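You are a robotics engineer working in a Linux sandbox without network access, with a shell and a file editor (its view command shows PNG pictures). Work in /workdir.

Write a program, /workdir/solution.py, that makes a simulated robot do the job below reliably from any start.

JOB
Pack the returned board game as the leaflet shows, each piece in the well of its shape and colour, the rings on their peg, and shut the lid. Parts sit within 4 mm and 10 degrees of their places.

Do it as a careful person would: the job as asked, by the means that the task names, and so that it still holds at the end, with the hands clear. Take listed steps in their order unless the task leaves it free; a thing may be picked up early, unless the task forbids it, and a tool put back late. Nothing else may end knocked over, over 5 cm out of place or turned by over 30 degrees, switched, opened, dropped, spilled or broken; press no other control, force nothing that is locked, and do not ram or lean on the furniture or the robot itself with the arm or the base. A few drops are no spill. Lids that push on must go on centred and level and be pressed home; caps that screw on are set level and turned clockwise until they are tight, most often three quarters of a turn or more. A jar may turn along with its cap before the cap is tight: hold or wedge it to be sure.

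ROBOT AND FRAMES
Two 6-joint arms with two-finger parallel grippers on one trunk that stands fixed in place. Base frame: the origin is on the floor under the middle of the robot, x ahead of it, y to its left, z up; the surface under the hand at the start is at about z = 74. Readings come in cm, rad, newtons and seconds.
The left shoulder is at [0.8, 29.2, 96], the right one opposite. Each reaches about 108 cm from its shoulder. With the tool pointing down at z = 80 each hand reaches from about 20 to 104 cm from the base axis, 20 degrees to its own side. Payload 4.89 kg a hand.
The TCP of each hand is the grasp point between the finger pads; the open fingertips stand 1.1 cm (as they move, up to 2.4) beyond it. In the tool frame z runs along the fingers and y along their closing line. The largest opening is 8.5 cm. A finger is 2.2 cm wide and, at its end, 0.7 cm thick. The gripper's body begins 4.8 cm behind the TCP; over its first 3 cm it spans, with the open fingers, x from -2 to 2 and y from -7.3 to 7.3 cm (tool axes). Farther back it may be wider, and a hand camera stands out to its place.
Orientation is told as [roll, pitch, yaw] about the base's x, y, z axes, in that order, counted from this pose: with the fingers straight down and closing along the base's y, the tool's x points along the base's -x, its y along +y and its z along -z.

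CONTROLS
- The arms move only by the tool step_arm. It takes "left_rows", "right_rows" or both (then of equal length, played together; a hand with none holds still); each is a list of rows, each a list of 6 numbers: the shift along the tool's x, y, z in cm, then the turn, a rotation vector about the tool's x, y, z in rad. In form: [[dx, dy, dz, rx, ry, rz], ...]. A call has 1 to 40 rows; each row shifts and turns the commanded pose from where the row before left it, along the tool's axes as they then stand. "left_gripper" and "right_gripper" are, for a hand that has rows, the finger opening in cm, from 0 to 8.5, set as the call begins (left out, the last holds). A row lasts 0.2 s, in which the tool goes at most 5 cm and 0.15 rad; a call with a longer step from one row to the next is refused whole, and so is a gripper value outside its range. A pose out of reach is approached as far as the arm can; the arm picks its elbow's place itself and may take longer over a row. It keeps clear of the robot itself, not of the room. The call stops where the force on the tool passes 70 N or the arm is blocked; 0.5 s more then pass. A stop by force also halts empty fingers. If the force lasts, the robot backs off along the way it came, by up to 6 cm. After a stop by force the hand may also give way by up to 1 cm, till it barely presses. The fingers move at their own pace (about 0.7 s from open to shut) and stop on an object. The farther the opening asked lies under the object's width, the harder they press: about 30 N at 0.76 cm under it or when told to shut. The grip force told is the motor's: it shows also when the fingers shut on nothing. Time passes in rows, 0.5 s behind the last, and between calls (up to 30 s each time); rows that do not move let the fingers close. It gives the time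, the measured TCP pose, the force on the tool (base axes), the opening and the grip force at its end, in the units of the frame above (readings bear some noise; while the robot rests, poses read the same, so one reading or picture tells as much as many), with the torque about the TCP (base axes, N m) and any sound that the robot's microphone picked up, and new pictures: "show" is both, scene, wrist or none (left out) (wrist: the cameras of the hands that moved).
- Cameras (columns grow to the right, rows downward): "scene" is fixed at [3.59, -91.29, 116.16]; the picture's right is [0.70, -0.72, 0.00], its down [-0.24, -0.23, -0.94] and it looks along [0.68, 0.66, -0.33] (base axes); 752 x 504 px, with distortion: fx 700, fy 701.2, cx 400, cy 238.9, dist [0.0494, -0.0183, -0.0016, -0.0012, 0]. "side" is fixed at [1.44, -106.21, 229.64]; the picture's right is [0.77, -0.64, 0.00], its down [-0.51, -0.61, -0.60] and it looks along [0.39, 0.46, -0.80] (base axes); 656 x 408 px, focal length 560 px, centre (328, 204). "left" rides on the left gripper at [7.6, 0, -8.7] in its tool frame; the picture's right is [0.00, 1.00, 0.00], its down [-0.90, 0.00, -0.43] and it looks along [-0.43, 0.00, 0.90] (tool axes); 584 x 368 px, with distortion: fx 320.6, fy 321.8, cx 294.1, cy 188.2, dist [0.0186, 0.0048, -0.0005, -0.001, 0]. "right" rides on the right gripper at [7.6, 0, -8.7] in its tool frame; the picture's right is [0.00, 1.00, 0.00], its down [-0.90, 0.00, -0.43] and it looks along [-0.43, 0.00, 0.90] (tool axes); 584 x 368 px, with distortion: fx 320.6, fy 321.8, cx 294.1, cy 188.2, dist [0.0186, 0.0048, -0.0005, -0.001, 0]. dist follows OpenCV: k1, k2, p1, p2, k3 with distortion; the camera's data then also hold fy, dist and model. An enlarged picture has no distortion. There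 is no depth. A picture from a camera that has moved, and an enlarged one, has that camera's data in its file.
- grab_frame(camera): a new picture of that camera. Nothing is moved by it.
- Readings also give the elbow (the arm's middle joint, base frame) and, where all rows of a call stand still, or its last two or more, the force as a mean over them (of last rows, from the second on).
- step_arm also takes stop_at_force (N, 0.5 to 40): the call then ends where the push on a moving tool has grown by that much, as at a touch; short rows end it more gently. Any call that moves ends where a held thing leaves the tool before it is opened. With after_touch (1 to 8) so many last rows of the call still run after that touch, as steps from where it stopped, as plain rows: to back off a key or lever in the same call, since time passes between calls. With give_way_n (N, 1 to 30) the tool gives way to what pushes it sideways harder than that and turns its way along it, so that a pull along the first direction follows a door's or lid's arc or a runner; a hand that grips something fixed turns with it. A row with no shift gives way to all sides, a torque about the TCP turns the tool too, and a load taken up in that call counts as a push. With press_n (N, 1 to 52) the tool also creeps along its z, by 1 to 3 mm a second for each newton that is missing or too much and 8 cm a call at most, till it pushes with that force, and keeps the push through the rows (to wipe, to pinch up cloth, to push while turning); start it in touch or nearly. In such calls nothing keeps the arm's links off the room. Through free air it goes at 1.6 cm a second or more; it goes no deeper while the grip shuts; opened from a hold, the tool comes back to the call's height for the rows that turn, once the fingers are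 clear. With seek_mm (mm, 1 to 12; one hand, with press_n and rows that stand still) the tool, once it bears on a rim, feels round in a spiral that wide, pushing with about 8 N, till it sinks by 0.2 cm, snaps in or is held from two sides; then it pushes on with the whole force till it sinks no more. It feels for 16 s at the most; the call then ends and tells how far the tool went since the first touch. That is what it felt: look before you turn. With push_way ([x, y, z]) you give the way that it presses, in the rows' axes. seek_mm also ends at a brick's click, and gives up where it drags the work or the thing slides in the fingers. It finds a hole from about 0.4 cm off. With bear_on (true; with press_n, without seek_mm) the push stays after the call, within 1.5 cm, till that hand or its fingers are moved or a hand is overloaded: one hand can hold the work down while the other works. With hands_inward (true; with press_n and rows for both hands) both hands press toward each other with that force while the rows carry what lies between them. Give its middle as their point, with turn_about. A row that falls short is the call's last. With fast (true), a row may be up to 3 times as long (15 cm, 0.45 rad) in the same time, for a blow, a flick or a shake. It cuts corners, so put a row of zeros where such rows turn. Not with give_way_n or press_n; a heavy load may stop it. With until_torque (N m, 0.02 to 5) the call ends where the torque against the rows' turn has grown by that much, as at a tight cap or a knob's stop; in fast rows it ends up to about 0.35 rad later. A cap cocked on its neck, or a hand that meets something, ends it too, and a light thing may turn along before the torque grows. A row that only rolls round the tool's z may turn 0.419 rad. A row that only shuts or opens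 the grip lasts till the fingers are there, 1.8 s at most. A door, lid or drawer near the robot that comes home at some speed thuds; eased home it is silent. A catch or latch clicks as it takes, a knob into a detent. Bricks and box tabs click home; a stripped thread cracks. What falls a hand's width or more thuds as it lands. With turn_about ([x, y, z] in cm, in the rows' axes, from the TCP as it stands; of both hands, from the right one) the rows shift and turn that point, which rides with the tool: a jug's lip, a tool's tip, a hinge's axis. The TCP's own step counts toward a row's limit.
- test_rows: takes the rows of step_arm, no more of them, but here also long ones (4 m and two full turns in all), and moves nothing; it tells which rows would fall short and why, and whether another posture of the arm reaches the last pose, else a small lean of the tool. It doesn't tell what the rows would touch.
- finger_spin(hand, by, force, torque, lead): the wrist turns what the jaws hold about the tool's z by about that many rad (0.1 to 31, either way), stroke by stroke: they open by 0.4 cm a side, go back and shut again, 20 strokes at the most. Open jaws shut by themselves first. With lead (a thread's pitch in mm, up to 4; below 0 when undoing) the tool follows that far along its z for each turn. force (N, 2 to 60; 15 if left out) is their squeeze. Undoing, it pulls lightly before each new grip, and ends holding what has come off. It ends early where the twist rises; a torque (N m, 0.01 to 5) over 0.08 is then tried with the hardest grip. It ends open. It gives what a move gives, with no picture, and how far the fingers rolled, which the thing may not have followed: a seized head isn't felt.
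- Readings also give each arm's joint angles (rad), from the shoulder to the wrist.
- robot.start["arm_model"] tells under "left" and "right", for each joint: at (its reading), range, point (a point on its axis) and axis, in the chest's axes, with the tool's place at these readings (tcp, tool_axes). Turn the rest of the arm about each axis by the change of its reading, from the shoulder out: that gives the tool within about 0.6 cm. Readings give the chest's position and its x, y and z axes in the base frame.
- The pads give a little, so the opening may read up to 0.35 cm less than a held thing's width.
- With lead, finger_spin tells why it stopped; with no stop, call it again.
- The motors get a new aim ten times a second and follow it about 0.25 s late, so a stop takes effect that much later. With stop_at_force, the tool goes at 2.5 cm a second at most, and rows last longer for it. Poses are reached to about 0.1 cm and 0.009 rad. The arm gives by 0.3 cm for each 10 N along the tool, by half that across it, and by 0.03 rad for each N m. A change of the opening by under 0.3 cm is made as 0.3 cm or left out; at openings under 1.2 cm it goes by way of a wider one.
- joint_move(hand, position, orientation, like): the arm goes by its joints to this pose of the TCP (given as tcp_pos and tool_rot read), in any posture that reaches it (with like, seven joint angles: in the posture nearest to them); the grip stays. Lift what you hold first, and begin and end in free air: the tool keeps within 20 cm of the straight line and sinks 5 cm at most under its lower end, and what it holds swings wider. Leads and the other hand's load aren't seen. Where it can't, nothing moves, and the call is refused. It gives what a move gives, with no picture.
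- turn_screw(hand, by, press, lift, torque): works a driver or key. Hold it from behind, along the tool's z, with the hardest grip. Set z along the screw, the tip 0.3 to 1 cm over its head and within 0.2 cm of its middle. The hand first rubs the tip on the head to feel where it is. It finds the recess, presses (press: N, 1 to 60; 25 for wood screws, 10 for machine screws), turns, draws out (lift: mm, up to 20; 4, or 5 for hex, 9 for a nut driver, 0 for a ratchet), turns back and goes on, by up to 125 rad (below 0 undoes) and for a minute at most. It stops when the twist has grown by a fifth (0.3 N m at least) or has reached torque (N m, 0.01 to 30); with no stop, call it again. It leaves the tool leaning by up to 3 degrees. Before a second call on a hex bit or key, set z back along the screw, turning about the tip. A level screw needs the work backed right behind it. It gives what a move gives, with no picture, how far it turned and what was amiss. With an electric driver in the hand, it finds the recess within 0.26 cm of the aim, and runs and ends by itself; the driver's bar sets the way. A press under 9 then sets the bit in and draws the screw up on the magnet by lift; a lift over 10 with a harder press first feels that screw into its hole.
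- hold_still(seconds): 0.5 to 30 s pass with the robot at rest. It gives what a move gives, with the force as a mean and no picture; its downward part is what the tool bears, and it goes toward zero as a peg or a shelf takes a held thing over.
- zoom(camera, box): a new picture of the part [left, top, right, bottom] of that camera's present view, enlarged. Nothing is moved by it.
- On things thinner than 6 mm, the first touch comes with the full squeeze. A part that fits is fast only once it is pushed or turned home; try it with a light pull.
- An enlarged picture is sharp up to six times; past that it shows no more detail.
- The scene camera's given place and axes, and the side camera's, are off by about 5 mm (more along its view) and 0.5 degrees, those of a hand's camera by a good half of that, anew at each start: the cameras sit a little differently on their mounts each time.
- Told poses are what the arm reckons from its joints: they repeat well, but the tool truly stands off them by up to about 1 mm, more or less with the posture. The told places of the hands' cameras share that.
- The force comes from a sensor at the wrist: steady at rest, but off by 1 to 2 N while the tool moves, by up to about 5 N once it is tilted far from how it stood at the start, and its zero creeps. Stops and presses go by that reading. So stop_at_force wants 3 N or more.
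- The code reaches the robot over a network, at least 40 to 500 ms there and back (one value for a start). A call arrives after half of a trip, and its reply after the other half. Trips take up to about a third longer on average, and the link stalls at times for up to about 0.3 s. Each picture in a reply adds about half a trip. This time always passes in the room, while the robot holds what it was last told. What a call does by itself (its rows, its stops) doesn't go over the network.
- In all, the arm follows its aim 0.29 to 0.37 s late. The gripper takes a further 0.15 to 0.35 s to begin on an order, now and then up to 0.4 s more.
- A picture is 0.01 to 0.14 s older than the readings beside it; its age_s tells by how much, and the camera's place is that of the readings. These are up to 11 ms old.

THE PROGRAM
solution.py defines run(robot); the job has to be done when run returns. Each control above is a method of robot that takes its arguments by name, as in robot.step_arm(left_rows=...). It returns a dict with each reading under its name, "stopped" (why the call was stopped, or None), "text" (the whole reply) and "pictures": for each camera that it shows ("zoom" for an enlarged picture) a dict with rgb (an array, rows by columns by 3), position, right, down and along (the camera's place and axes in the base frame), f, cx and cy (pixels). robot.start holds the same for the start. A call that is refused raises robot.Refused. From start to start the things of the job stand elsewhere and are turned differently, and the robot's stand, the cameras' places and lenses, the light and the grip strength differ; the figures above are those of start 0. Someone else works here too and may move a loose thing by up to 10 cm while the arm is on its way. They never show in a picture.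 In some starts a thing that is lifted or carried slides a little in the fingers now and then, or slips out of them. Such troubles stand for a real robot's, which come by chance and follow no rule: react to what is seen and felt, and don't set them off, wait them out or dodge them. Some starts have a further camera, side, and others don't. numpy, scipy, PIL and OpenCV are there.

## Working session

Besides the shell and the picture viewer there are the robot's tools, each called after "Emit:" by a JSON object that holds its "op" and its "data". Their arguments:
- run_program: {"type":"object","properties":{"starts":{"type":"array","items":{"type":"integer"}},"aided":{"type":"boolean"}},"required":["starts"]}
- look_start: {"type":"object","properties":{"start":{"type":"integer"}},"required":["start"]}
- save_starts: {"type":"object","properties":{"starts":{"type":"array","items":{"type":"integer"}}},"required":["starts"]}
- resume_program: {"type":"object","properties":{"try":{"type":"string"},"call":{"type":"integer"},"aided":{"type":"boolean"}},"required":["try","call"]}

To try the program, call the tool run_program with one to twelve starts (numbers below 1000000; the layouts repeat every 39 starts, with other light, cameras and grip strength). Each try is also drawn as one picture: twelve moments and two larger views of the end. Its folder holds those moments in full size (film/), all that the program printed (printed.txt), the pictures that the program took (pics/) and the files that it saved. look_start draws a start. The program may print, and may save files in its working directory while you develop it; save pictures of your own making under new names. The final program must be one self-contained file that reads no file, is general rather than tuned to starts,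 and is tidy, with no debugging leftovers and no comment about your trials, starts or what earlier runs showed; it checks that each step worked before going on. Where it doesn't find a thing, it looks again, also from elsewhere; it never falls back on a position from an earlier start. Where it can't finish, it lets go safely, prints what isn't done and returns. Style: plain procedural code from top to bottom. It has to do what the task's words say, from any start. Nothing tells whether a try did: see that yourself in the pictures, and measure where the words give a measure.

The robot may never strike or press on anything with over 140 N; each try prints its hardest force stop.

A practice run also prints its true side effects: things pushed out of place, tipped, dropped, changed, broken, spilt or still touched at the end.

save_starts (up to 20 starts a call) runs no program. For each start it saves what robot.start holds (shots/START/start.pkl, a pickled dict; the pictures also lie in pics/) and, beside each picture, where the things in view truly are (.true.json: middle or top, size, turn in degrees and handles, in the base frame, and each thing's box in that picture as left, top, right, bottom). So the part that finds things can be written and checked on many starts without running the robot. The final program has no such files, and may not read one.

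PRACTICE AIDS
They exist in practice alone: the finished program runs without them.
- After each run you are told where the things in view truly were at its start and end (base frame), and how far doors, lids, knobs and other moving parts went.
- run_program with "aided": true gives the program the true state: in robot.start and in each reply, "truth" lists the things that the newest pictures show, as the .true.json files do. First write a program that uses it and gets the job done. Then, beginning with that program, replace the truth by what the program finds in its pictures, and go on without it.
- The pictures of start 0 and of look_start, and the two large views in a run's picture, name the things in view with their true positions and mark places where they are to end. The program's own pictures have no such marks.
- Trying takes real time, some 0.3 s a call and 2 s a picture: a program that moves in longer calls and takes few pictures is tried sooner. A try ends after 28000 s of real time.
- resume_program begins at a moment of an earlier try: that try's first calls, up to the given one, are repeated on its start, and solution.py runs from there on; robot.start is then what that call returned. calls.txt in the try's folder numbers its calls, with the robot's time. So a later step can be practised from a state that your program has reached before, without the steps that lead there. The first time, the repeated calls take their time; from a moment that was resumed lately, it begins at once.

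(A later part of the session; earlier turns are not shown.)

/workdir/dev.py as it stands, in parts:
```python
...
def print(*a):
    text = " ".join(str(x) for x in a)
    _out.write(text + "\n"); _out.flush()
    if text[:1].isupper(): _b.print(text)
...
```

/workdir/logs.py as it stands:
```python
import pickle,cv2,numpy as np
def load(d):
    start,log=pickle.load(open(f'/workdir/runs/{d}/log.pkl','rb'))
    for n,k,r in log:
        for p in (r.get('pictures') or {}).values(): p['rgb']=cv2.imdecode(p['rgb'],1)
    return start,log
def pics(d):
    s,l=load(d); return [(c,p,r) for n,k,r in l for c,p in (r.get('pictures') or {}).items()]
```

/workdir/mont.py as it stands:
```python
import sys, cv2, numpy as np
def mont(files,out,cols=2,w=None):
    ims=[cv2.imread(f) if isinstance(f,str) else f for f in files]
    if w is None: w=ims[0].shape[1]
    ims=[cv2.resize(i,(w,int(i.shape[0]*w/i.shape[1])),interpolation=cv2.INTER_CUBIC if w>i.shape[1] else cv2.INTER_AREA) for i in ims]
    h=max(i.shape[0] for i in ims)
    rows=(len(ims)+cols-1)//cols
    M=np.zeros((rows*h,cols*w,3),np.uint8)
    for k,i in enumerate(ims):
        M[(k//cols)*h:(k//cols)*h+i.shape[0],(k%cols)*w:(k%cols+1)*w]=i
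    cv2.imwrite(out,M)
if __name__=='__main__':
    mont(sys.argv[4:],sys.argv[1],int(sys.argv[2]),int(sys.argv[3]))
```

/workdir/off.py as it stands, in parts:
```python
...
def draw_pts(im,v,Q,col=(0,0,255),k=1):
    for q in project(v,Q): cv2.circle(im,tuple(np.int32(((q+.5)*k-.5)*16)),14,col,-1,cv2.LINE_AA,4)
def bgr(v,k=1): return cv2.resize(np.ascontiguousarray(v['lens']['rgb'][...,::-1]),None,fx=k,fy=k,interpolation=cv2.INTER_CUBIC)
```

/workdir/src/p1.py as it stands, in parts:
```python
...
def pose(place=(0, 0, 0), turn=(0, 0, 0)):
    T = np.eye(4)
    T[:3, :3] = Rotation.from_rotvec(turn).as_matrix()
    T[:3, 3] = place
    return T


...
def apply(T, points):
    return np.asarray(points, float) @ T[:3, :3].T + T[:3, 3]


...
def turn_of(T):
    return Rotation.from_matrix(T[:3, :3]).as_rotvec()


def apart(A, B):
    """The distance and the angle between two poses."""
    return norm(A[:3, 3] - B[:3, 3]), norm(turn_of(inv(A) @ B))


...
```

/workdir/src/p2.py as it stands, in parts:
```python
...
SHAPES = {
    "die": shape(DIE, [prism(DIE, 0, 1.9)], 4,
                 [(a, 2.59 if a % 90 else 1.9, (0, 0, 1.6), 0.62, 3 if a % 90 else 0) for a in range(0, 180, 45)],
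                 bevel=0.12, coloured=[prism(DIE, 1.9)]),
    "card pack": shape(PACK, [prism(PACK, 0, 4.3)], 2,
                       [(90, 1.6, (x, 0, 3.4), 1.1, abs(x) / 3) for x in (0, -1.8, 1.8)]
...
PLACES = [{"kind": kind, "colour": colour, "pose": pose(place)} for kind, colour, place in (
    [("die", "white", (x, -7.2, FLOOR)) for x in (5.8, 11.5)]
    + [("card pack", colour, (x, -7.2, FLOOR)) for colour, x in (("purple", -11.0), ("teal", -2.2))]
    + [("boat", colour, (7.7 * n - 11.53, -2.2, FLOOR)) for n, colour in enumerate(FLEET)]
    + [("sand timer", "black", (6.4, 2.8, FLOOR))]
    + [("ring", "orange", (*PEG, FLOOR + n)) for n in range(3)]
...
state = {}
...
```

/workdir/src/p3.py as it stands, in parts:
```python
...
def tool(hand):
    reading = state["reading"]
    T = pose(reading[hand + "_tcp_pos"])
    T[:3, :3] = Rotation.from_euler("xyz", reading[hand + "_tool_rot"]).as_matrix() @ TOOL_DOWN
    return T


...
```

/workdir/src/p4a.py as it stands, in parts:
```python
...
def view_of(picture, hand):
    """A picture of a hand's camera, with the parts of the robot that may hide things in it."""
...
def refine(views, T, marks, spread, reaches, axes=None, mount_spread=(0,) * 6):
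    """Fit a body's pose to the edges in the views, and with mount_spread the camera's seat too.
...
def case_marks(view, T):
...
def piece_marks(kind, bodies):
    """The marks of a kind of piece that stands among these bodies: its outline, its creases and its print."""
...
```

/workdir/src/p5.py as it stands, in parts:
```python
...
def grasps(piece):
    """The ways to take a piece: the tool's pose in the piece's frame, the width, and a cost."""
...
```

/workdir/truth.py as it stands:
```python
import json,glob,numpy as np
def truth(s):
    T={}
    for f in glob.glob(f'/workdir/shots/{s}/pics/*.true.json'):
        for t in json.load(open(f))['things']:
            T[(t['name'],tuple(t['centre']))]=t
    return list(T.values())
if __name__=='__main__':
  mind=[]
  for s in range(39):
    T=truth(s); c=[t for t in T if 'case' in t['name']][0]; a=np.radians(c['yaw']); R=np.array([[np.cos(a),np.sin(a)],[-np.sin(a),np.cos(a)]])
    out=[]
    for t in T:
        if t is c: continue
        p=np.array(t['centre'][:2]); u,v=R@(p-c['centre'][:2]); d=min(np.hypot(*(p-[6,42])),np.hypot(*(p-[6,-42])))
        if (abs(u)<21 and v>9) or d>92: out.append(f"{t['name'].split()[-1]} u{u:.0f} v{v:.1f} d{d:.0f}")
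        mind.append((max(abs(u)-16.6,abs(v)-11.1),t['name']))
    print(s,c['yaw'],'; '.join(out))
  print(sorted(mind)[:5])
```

```bash
cd /workdir && grep -v picture runs/009_start0/dev.txt | cut -c1-150
```

```text
calibrated left 7 0.96 [-0.15 -0.14  0.15]
calibrated right 7 0.97 [-0.21  0.1   0.34]
19 pieces
white die 123.5
   take right [70.   6.5] 0.88 0.07 0.08
   grip None 1.88 17.7
   load 0.85 [-0.15 -0.    0.05] [-0.    0.03  0.  ]
   case 0.8 [ 0.01 -0.06]
   load 0.76 [ 0.14  0.   -0.02] [ 0.   -0.06 -0.  ]
   case 0.82 [-0.04  0.04]
   down stopped in row 12 (right hand): the force on the tool changed by as much as was asked; the commanded pose now lies on the row's line, as far a
   case 0.8 [ 0.   -0.01]
   seated 0.72 [-0.1   0.06  0.01] [-0.    0.04  0.  ]
white die 160.9
   take right [84.   6.4] 0.89 0.06 0.02
   grip None 1.88 17.6
The white die slipped out of the fingers.
   at [83.8  6.5 79.9] 177.7 stopped in row 7 (right hand): the held thing left the tool; the commanded pose is now the measured one
   search die [84.  6. 75.] 150 right
   take right [79.9  7. ] 0.74 0.06 0.03
   grip None 1.88 17.9
   load 0.85 [-0.21  0.19  0.17] [-0.    0.02 -0.  ]
   case 0.98 [0.04 0.03]
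   load 0.74 [-0.    0.   -0.01] [-0.    0.01 -0.  ]
   down stopped in row 8 (right hand): the force on the tool changed by as much as was asked; the commanded pose now lies on the row's line, as far al
   load 0.73 [0.02 0.03 0.  ] [-0.   -0.01 -0.  ]
   down stopped in row 8 (right hand): the force on the tool changed by as much as was asked; the commanded pose now lies on the row's line, as far al
   load 0.72 [ 0.   -0.01 -0.03] [ 0. -0. -0.]
   down stopped in row 9 (right hand): the force on the tool changed by as much as was asked; the commanded pose now lies on the row's line, as far al
   load 0.69 [-0.03  0.02  0.  ] [-0.  0.  0.]
   down stopped in row 8 (right hand): the force on the tool changed by as much as was asked; the commanded pose now lies on the row's line, as far al
   stuck
purple card pack 246.9
   take left [61.4 21.5] 0.92 0.1 0.0
   grip None 1.6 19.0
   load 1.02 [ 0.06 -0.01  0.01] [ 0.   -0.   -0.01]
   case 0.87 [0.02 0.09]
   load 0.98 [-0.03 -0.02 -0.02] [-0.  0.  0.]
   case 0.75 [-0.    0.04]
   down stopped in row 13 (left hand): the force on the tool changed by as much as was asked; the commanded pose now lies on the row's line, as far al
   case 0.88 [ 0.01 -0.01]
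   seated 0.92 [-0.03  0.08  0.16] [-0.   -0.01  0.01]
teal card pack 289.7
   take right [ 78.1 -55.5] 0.76 0.06 0.01
   grip None 1.6 19.4
   load 0.77 [-0.04 -0.1   0.06] [ 0.01 -0.    0.  ]
   case 0.95 [-0.04 -0.1 ]
   load 0.93 [-0.04  0.01  0.04] [ 0. -0. -0.]
   case 0.91 [ 0.01 -0.01]
   down stopped in row 12 (right hand): the force on the tool changed by as much as was asked; the commanded pose now lies on the row's line, as far a
   case 0.97 [-0.02 -0.  ]
   seated 0.89 [-0.08  0.13  0.08] [ 0.03  0.01 -0.  ]
red boat 335.4
   take right [55.5  4.1] 0.91 0.04 0.01
   grip None 2.0 17.3
   load 0.95 [-0.04 -0.11  0.04] [ 0.01 -0.    0.  ]
   case 0.84 [ 0.02 -0.  ]
   load 0.97 [ 0.05  0.02 -0.02] [-0.    0.01 -0.  ]
   down stopped in row 12 (right hand): the force on the tool changed by as much as was asked; the commanded pose now lies on the row's line, as far a
   case 0.83 [-0.01  0.  ]
   seated 1.0 [ 0.05 -0.02 -0.09] [-0.   -0.01 -0.  ]
blue boat 369.3
   no plan
green boat 369.3
   take left [80.3 16.1] 0.91 0.13 0.0
   grip None 2.0 17.3
   load 0.95 [ 0.16 -0.06  0.12] [ 0.   -0.01 -0.  ]
   case 0.97 [-0.02  0.16]
   load 0.96 [ 0.05  0.01 -0.05] [ 0.    0.01 -0.  ]
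   case 0.94 [ 0.01 -0.01]
   down stopped in row 13 (left hand): the force on the tool changed by as much as was asked; the commanded pose now lies on the row's line, as far al
   case 0.95 [-0.01  0.  ]
   seated 0.96 [ 0.03 -0.02 -0.  ] [0.   0.02 0.01]
yellow boat 422.5
   take right [ 60.5 -61.9] 0.89 0.03 0.02
   grip None 2.0 17.5
   load 0.98 [-0.03  0.13  0.05] [-0.   -0.01 -0.01]
   load 0.92 [0.02 0.   0.01] [ 0.   -0.01  0.  ]
   down stopped in row 12 (right hand): the force on the tool changed by as much as was asked; the commanded pose now lies on the row's line, as far a
   seated 1.0 [ 0.13  0.04 -0.03] [0.   0.01 0.  ]
black sand timer 473.6
   take right [ 74.  -50.1] 0.54 0.02 0.01
   grip None 2.4 17.8
   load 0.85 [-0.08  0.08  0.08] [-0.  0.  0.]
   case 0.91 [-0.01 -0.2 ]
   load 0.71 [ 0.16 -0.01 -0.36] [ 0.    0.11 -0.  ]
   case 0.95 [ 0.   -0.01]
   down stopped in row 7 (right hand): the force on the tool changed by as much as was asked; the commanded pose now lies on the row's line, as far al
   load 0.88 [-0.08 -0.02  0.25] [ 0.   -0.11  0.  ]
   case 0.81 [ 0.   -0.02]
   down stopped in row 12 (right hand): the force on the tool changed by as much as was asked; the commanded pose now lies on the row's line, as far a
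   case 0.88 [0.01 0.01]
   seated 0.85 [-0.   -0.01 -0.03] [-0.   -0.01 -0.02]
orange ring 516.9
   take right [ 58.2 -45.3] 0.93 0.17 0.0
   grip None 3.44 17.0
   load 1.01 [ 0.05  0.13 -0.12] [-0.   -0.01 -0.  ]
   load 1.0 [0.   0.   0.02] [-0. -0. -0.]
   down stopped in row 33 (right hand): the force on the tool changed by as much as was asked; the commanded pose now lies on the row's line, as far a
   seated 0.89 [0.04 0.05 0.1 ] [0.02 0.   0.01]
orange ring 558.0
   take right [71.8 24.9] 0.9 0.18 0.0
   grip None 3.48 17.6
   load 0.96 [ 0.04  0.04 -0.09] [-0.   -0.03  0.  ]
   case 0.83 [-0.02  0.02]
   load 0.97 [-0.03  0.03 -0.01] [0. 0. 0.]
   down stopped in row 15 (right hand): the force on the tool changed by as much as was asked; the commanded pose now lies on the row's line, as far a
   load 0.95 [ 0.07 -0.   -0.04] [ 0.   -0.03 -0.  ]
   down stopped in row 26 (right hand): the force on the tool changed by as much as was asked; the commanded pose now lies on the row's line, as far a
   case 0.84 [ 0.   -0.03]
   seated 0.87 [-0.08 -0.01  0.13] [ 0.01 -0.01  0.02]
orange ring 608.8
   take left [87.9 16.4] 0.92 0.11 0.0
   grip None 3.48 17.4
   load 0.91 [ 0.06 -0.02 -0.05] [ 0.   -0.01  0.  ]
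   load 0.89 [0.01 0.01 0.04] [-0.   -0.01  0.  ]
   down stopped in row 13 (left hand): the force on the tool changed by as much as was asked; the commanded pose now lies on the row's line, as far al
   load 0.76 [ 0.23  0.01 -0.  ] [-0.   -0.08 -0.  ]
   down stopped in row 17 (left hand): the force on the tool changed by as much as was asked; the commanded pose now lies on the row's line, as far al
   seated 0.96 [0.   0.05 0.28] [-0.04  0.01  0.02]
green island 665.3
   take left [ 54.4 -10.8] 0.94 0.05 0.07
   grip None 3.64 17.4
   load 1.0 [-0.08  0.02  0.04] [-0.  0. -0.]
   case 0.89 [0.08 0.14]
   load 0.97 [ 0.08 -0.   -0.04] [-0.   -0.02  0.  ]
   case 0.85 [-0.01 -0.02]
   down stopped in row 13 (left hand): the force on the tool changed by as much as was asked; the commanded pose now lies on the row's line, as far al
   case 0.9 [0.02 0.01]
   seated 0.99 [-0.   -0.03 -0.02] [ 0.01  0.01 -0.  ]
green island 701.4
   take left [73.3 16.2] 0.96 0.0 0.0
   grip None 3.64 18.1
   load 1.01 [-0.06  0.04  0.05] [-0.  0.  0.]
   case 0.84 [ 0.   -0.03]
   load 0.94 [ 0.06  0.03 -0.05] [-0.   -0.01  0.  ]
   case 0.79 [-0.03 -0.  ]
   down stopped in row 13 (left hand): the force on the tool changed by as much as was asked; the commanded pose now lies on the row's line, as far al
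   case 0.82 [-0.02 -0.  ]
   seated 0.99 [-0.03 -0.03  0.04] [-0.01  0.01 -0.  ]
green island 736.1
   take right [ 64.6 -38.6] 0.87 0.16 0.01
   grip None 3.64 18.0
   load 0.91 [ 0.02 -0.02  0.02] [-0.   -0.01  0.01]
   case 0.92 [-0.01 -0.07]
   load 0.99 [-0.03  0.02  0.  ] [-0.  0.  0.]
   down stopped in row 12 (right hand): the force on the tool changed by as much as was asked; the commanded pose now lies on the row's line, as far a
   case 0.93 [ 0.02 -0.  ]
   seated 1.0 [-0.    0.01 -0.05] [ 0.01 -0.01  0.01]
red beacon 780.7
   take right [ 74.  -39.7] 0.66 0.1 0.0
   grip None 2.28 18.3
   load 0.85 [0.02 0.02 0.1 ] [-0. -0.  0.]
   load 0.74 [-0.08 -0.01  0.47] [-0.    0.01 -0.  ]
   down stopped in row 12 (right hand): the force on the tool changed by as much as was asked; the commanded pose now lies on the row's line, as far a
   seated 0.68 [0.02 0.14 0.21] [-0.01 -0.02 -0.01]
blue beacon 817.0
   take left [76.9 28.5] 0.71 0.11 0.0
   grip None 2.28 16.9
   load 0.87 [-0.04  0.1   0.07] [ 0.  0. -0.]
   load 0.89 [-0.02 -0.01 -0.02] [ 0.   -0.01 -0.  ]
   down stopped in row 12 (left hand): the force on the tool changed by as much as was asked; the commanded pose now lies on the row's line, as far al
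   seated 0.74 [-0.22 -0.    0.17] [0.02 0.   0.  ]
green beacon 863.2
   take right [ 82.5 -46.5] 0.75 0.04 0.0
   grip None 2.28 17.6
   load 0.79 [ 0.01  0.02 -0.  ] [-0.  0. -0.]
   load 0.75 [-0.06  0.03  0.07] [-0. -0.  0.]
   down stopped in row 13 (right hand): the force on the tool changed by as much as was asked; the commanded pose now lies on the row's line, as far a
   seated 0.77 [-0.08  0.01  0.19] [-0.   -0.02  0.02]
yellow beacon 909.9
   take right [ 89.  -58.9] 0.73 0.11 0.0
   grip None 2.28 16.8
   load 0.79 [-0.02 -0.03  0.01] [ 0. -0.  0.]
   load 0.79 [-0.06 -0.02 -0.  ] [-0.   -0.01 -0.  ]
   down stopped in row 13 (right hand): the force on the tool changed by as much as was asked; the commanded pose now lies on the row's line, as far a
   seated 0.9 [-0.12  0.03  0.18] [-0.    0.02 -0.01]
Took 774 s real, 381 calls
```

View /workdir/runs/009_start0/film.png

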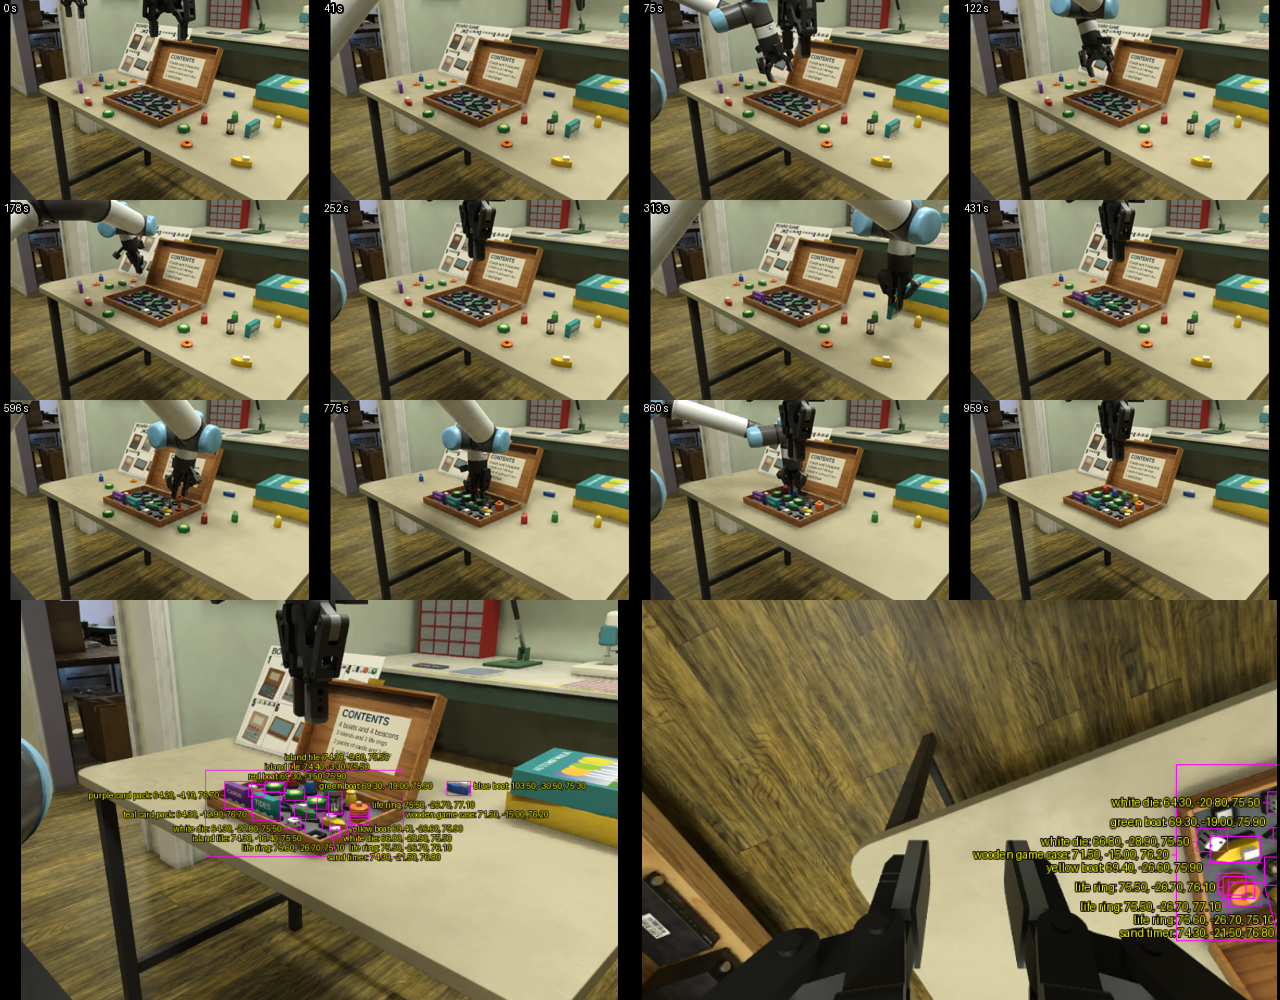

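```bash
cd /workdir && export OMP_NUM_THREADS=1 && cat >> off.py <<'E'
class _R: pass
def restore(d,call,cache={}):
    if d not in cache: cache[d]=load(d),pickle.load(open(f'/workdir/runs/{d}/states.pkl','rb'))
    (start,log),S=cache[d]; state.clear(); state.update(pickle.loads(S[call])); r=log[call][2]; state['reading']=r
    state['robot']=_R(); state['robot'].start=start
    for p in state['pieces']:
        if p['place']: p['place']=[q for q in PLACES if np.allclose(q['pose'],p['place']['pose'])][0]
    h=list(r['pictures'])[0]; return view_of(r['pictures'][h],h)
def drawn(v,k=2,case=True):
    im=bgr(v,k)
    if case and 'case' in state:
        m=case_marks(v,state['case'])
        if len(m): draw_pts(im,v,apply(state['case'],m[:,:3]),(0,255,255),k)
    for p in state['pieces']:
        m=piece_marks(p['kind'],[])(v,p['pose'])
        if len(m): draw_pts(im,v,apply(p['pose'],m[:,:3]),(255,0,255),k)
    return im
E
cat > see.py <<'E'
exec(open('off.py').read())
d=sys.argv[1]; ims=[]
for c in sys.argv[2:]:
    v=restore(d,int(c)); im=drawn(v) ; cv2.putText(im,c,(5,25),0,1,(0,0,255),2); ims.append(im)
mont(ims,'v/a.png',2,760 if len(ims)>1 else None)
E
sed -n '/^white die 160/,/^purple/p' runs/009_start0/dev.txt | cut -c1-60,150-
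```

```text
white die 160.9
  [picture at call 53, t 168.4]
   take right [84.   6.4] 0.89 0.06 0.02
   grip None 1.88 17.6
The white die slipped out of the fingers.
   at [83.8  6.5 79.9] 177.7 stopped in row 7 (right hand): 
  [picture at call 60, t 182.4]
  [picture at call 62, t 189.2]
   search die [84.  6. 75.] 150 right
  [picture at call 64, t 193.9]
   take right [79.9  7. ] 0.74 0.06 0.03
   grip None 1.88 17.9
  [picture at call 70, t 209.7]
   load 0.85 [-0.21  0.19  0.17] [-0.    0.02 -0.  ]
   case 0.98 [0.04 0.03]
  [picture at call 73, t 214.9]
   load 0.74 [-0.    0.   -0.01] [-0.    0.01 -0.  ]
   down stopped in row 8 (right hand): the force on the toollong as the tool got [-0.03 -0.01  0.67] [-0.6  0.   1. ]
  [picture at call 78, t 222.3]
   load 0.73 [0.02 0.03 0.  ] [-0.   -0.01 -0.  ]
   down stopped in row 8 (right hand): the force on the toollong as the tool got [-0.02 -0.01  0.65] [-0.2 -0.6  0.7]
  [picture at call 83, t 229.9]
   load 0.72 [ 0.   -0.01 -0.03] [ 0. -0. -0.]
   down stopped in row 9 (right hand): the force on the toollong as the tool got [0.01 0.06 0.7 ] [ 0.  -0.4  0.8]
  [picture at call 88, t 237.5]
   load 0.69 [-0.03  0.02  0.  ] [-0.  0.  0.]
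   down stopped in row 8 (right hand): the force on the toollong as the tool got [ 0.   -0.02  0.68] [-0.2  0.   0.6]
   stuck
purple card pack 246.9
```

```bash
cd /workdir && export OMP_NUM_THREADS=1 && python3 see.py 009_start0 60 64 70 73
```

```text
(no output)
```

View /workdir/v/a.png

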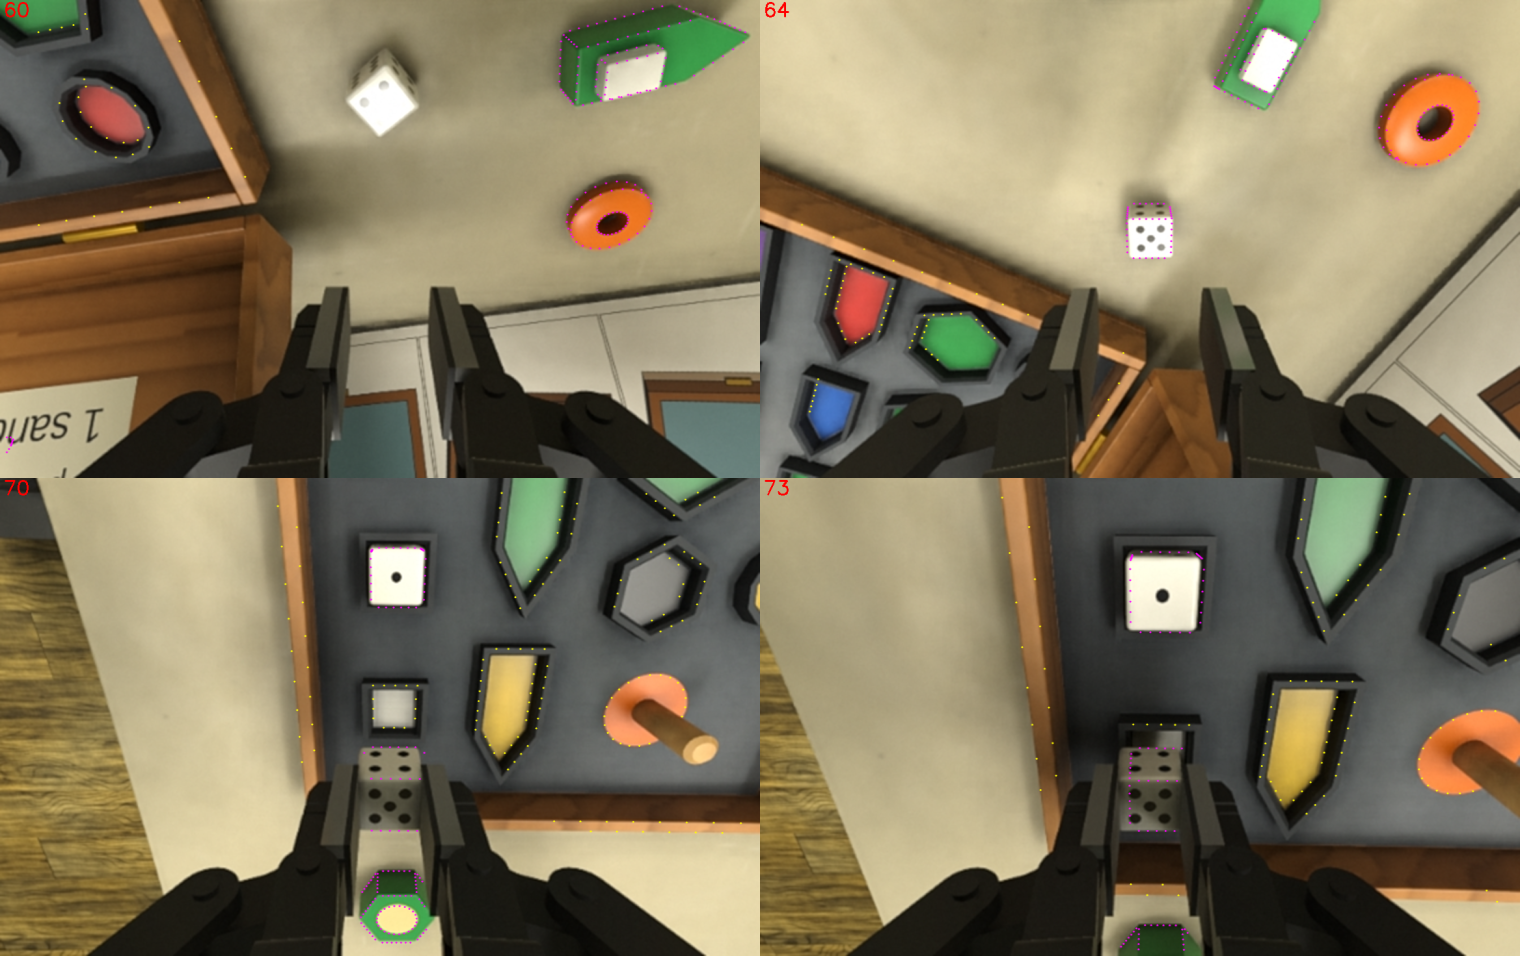

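```bash
cd /workdir && export OMP_NUM_THREADS=1 && head -5 runs/009_start0/calls.txt | cut -c1-150; cat > c6.py <<'E'
exec(open('off.py').read())
d=sys.argv[1]; S=pickle.load(open(f'runs/{d}/states.pkl','rb')); last=None
for c in S:
    v=restore(d,c); h=v['hand']; p=state['load'][h]
    if not p: last=None; continue
    if last is None:
        G=min((g for g,_,_ in grasps({**p,'pose':np.eye(4)})),key=lambda g:apart(g,p['grasp'])[0]+5*apart(g,p['grasp'])[1]) if SHAPES[p['kind']]['ways']<24 else None
        P=inv(p['grasp'])
        if G is not None:
            e=P@G; P=pose(e[:3,3]*[1,0,1],turn_of(e)*[0,1,0])@inv(G)
        else: P[1,3]=0
        last=P
    out=[]
    for sp in ((0.3,0.1,0,0,0,0),(0.3,0.0,0.2,0,0.08,0)):
        T,_,s=refine([v],tool(h)@last,piece_marks(p['kind'],[]),sp,(0.25,0.15,0.1),tool(h))
        e=inv(tool(h))@T@inv(last); out.append(f"{s:.2f} {e[:3,3].round(2)} {turn_of(e)[1]:.2f}")
    print(c,h,p['kind'],'%.0f'%np.degrees(np.arccos(min(1,-tool(h)[2,2]))),' | '.join(out))
E
python3 c6.py 009_start0
```

```text
1 1.6 s step_arm
2 3.4 s step_arm
3 5.8 s step_arm
4 7.9 s step_arm
5 8.9 s step_arm
43 right die 0 0.65 [-0.03 -0.    0.  ] 0.00 | 0.85 [-0.16 -0.    0.06] 0.03
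46 right die 2 0.72 [-0.07 -0.   -0.  ] -0.00 | 0.88 [ 0.09 -0.   -0.03] -0.05
70 right die 0 0.88 [-0.04 -0.06  0.  ] 0.00 | 1.11 [-0.21  0.    0.17] 0.03
73 right die 2 0.82 [-0.02 -0.06 -0.  ] 0.00 | 0.96 [-0.14 -0.    0.09] 0.03
78 right die 2 0.86 [-0.01 -0.04  0.  ] 0.00 | 0.95 [-0.12 -0.    0.08] 0.02
83 right die 2 0.83 [-0.03 -0.02 -0.  ] 0.00 | 1.01 [-0.12 -0.    0.05] 0.02
88 right die 2 0.79 [-0.04 -0.    0.  ] -0.00 | 1.03 [-0.16  0.    0.06] 0.03
102 left card pack 1 1.02 [ 0.06 -0.    0.  ] -0.00 | 1.00 [0.06 0.   0.02] -0.00
105 left card pack 0 0.99 [ 0.02 -0.02  0.  ] -0.00 | 0.94 [ 0.01 -0.    0.02] -0.00
119 right card pack 0 0.75 [-0.01 -0.06  0.  ] 0.00 | 0.58 [-0.05  0.    0.08] -0.00
122 right card pack 0 0.86 [-0.03 -0.05  0.  ] -0.00 | 0.32 [-0.06  0.    0.06] -0.00
135 right boat 0 0.97 [-0.02 -0.07  0.  ] -0.00 | 0.35 [-0.13 -0.    0.14] 0.01
138 right boat 0 1.00 [ 0.02 -0.05 -0.  ] -0.00 | 0.58 [-0.03 -0.    0.07] -0.00
153 left boat 1 0.92 [ 0.22 -0.    0.  ] 0.00 | 0.94 [ 0.16 -0.    0.11] -0.01
156 left boat 1 0.97 [0.25 0.01 0.  ] -0.00 | 0.93 [0.22 0.   0.04] -0.00
171 right boat 48 0.96 [-0.01  0.07  0.  ] -0.00 | 0.46 [ 0.03 -0.   -0.04] -0.00
174 right boat 49 0.90 [-0.01  0.07 -0.  ] 0.00 | 0.40 [-0.05  0.    0.09] -0.02
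187 right sand timer 0 0.84 [-0.02  0.07 -0.  ] 0.00 | 0.67 [-0.11  0.    0.1 ] 0.01
190 right sand timer 0 0.92 [-0.01  0.05  0.  ] -0.00 | 0.67 [-0.01  0.   -0.01] 0.00
195 right sand timer 6 0.88 [0.03 0.03 0.  ] -0.00 | 0.90 [ 0.01 -0.    0.  ] 0.01
209 right ring 8 0.84 [-0.07  0.07 -0.  ] 0.00 | 0.52 [ 0.07  0.   -0.17] -0.01
212 right ring 9 0.90 [-0.06  0.07 -0.  ] -0.00 | 0.51 [ 0.03  0.   -0.08] -0.02
225 right ring 16 0.81 [-0.05  0.04  0.  ] -0.00 | 0.75 [ 0.07  0.   -0.13] -0.02
228 right ring 15 0.80 [-0.08  0.07 -0.  ] 0.00 | 0.55 [-0.    0.   -0.06] -0.03
233 right ring 15 0.73 [-0.08  0.07  0.  ] -0.00 | 0.53 [ 0.06 -0.   -0.09] -0.05
248 left ring 24 0.96 [-0.01 -0.04  0.  ] 0.00 | 0.74 [-0.    0.    0.07] -0.03
251 left ring 25 0.90 [ 0.01 -0.04 -0.  ] 0.00 | 0.83 [ 0.03 -0.    0.05] -0.02
256 left ring 25 0.75 [ 0.06 -0.03  0.  ] 0.00 | 0.70 [ 0.33 -0.   -0.03] -0.11
269 left island 0 1.00 [-0.06  0.    0.  ] 0.00 | 1.01 [-0.08  0.    0.04] 0.00
272 left island 0 0.97 [-0.04  0.    0.  ] 0.00 | 0.97 [-0.    0.   -0.01] -0.01
285 left island 1 0.91 [-0.02 -0.01  0.  ] -0.00 | 0.94 [-0.05  0.    0.05] 0.00
288 left island 1 0.97 [-0.02  0.01  0.  ] 0.00 | 0.94 [-0. -0.  0.] -0.01
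302 right island 0 0.93 [ 0.02 -0.05  0.  ] 0.00 | 0.73 [-0.02 -0.    0.09] -0.01
305 right island 1 0.99 [-0.   -0.03  0.  ] 0.00 | 0.93 [-0.01 -0.    0.03] -0.01
318 right beacon 0 0.79 [ 0.1  -0.05 -0.  ] -0.00 | 0.55 [ 0.02 -0.    0.09] -0.00
321 right beacon 0 0.33 [ 0.21 -0.03 -0.  ] 0.00 | 0.40 [ 0.13  0.   -0.24] 0.08
335 left beacon 8 0.82 [ 0.03  0.12 -0.  ] -0.00 | 0.49 [-0.1   0.    0.16] 0.00
338 left beacon 8 0.88 [-0.02  0.1  -0.  ] 0.00 | 0.40 [ 0.11 -0.   -0.13] -0.03
352 right beacon 1 0.79 [ 0.01 -0.06  0.  ] 0.00 | 0.41 [-0.05 -0.    0.05] 0.00
355 right beacon 1 0.73 [-0.   -0.03  0.  ] -0.00 | 0.68 [-0.05 -0.    0.07] -0.00
369 right beacon 0 0.79 [-0.01 -0.02  0.  ] -0.00 | 0.74 [-0.02  0.    0.01] -0.00
372 right beacon 0 0.78 [-0.08 -0.03  0.  ] -0.00 | 0.69 [-0.1   0.    0.03] -0.00
```

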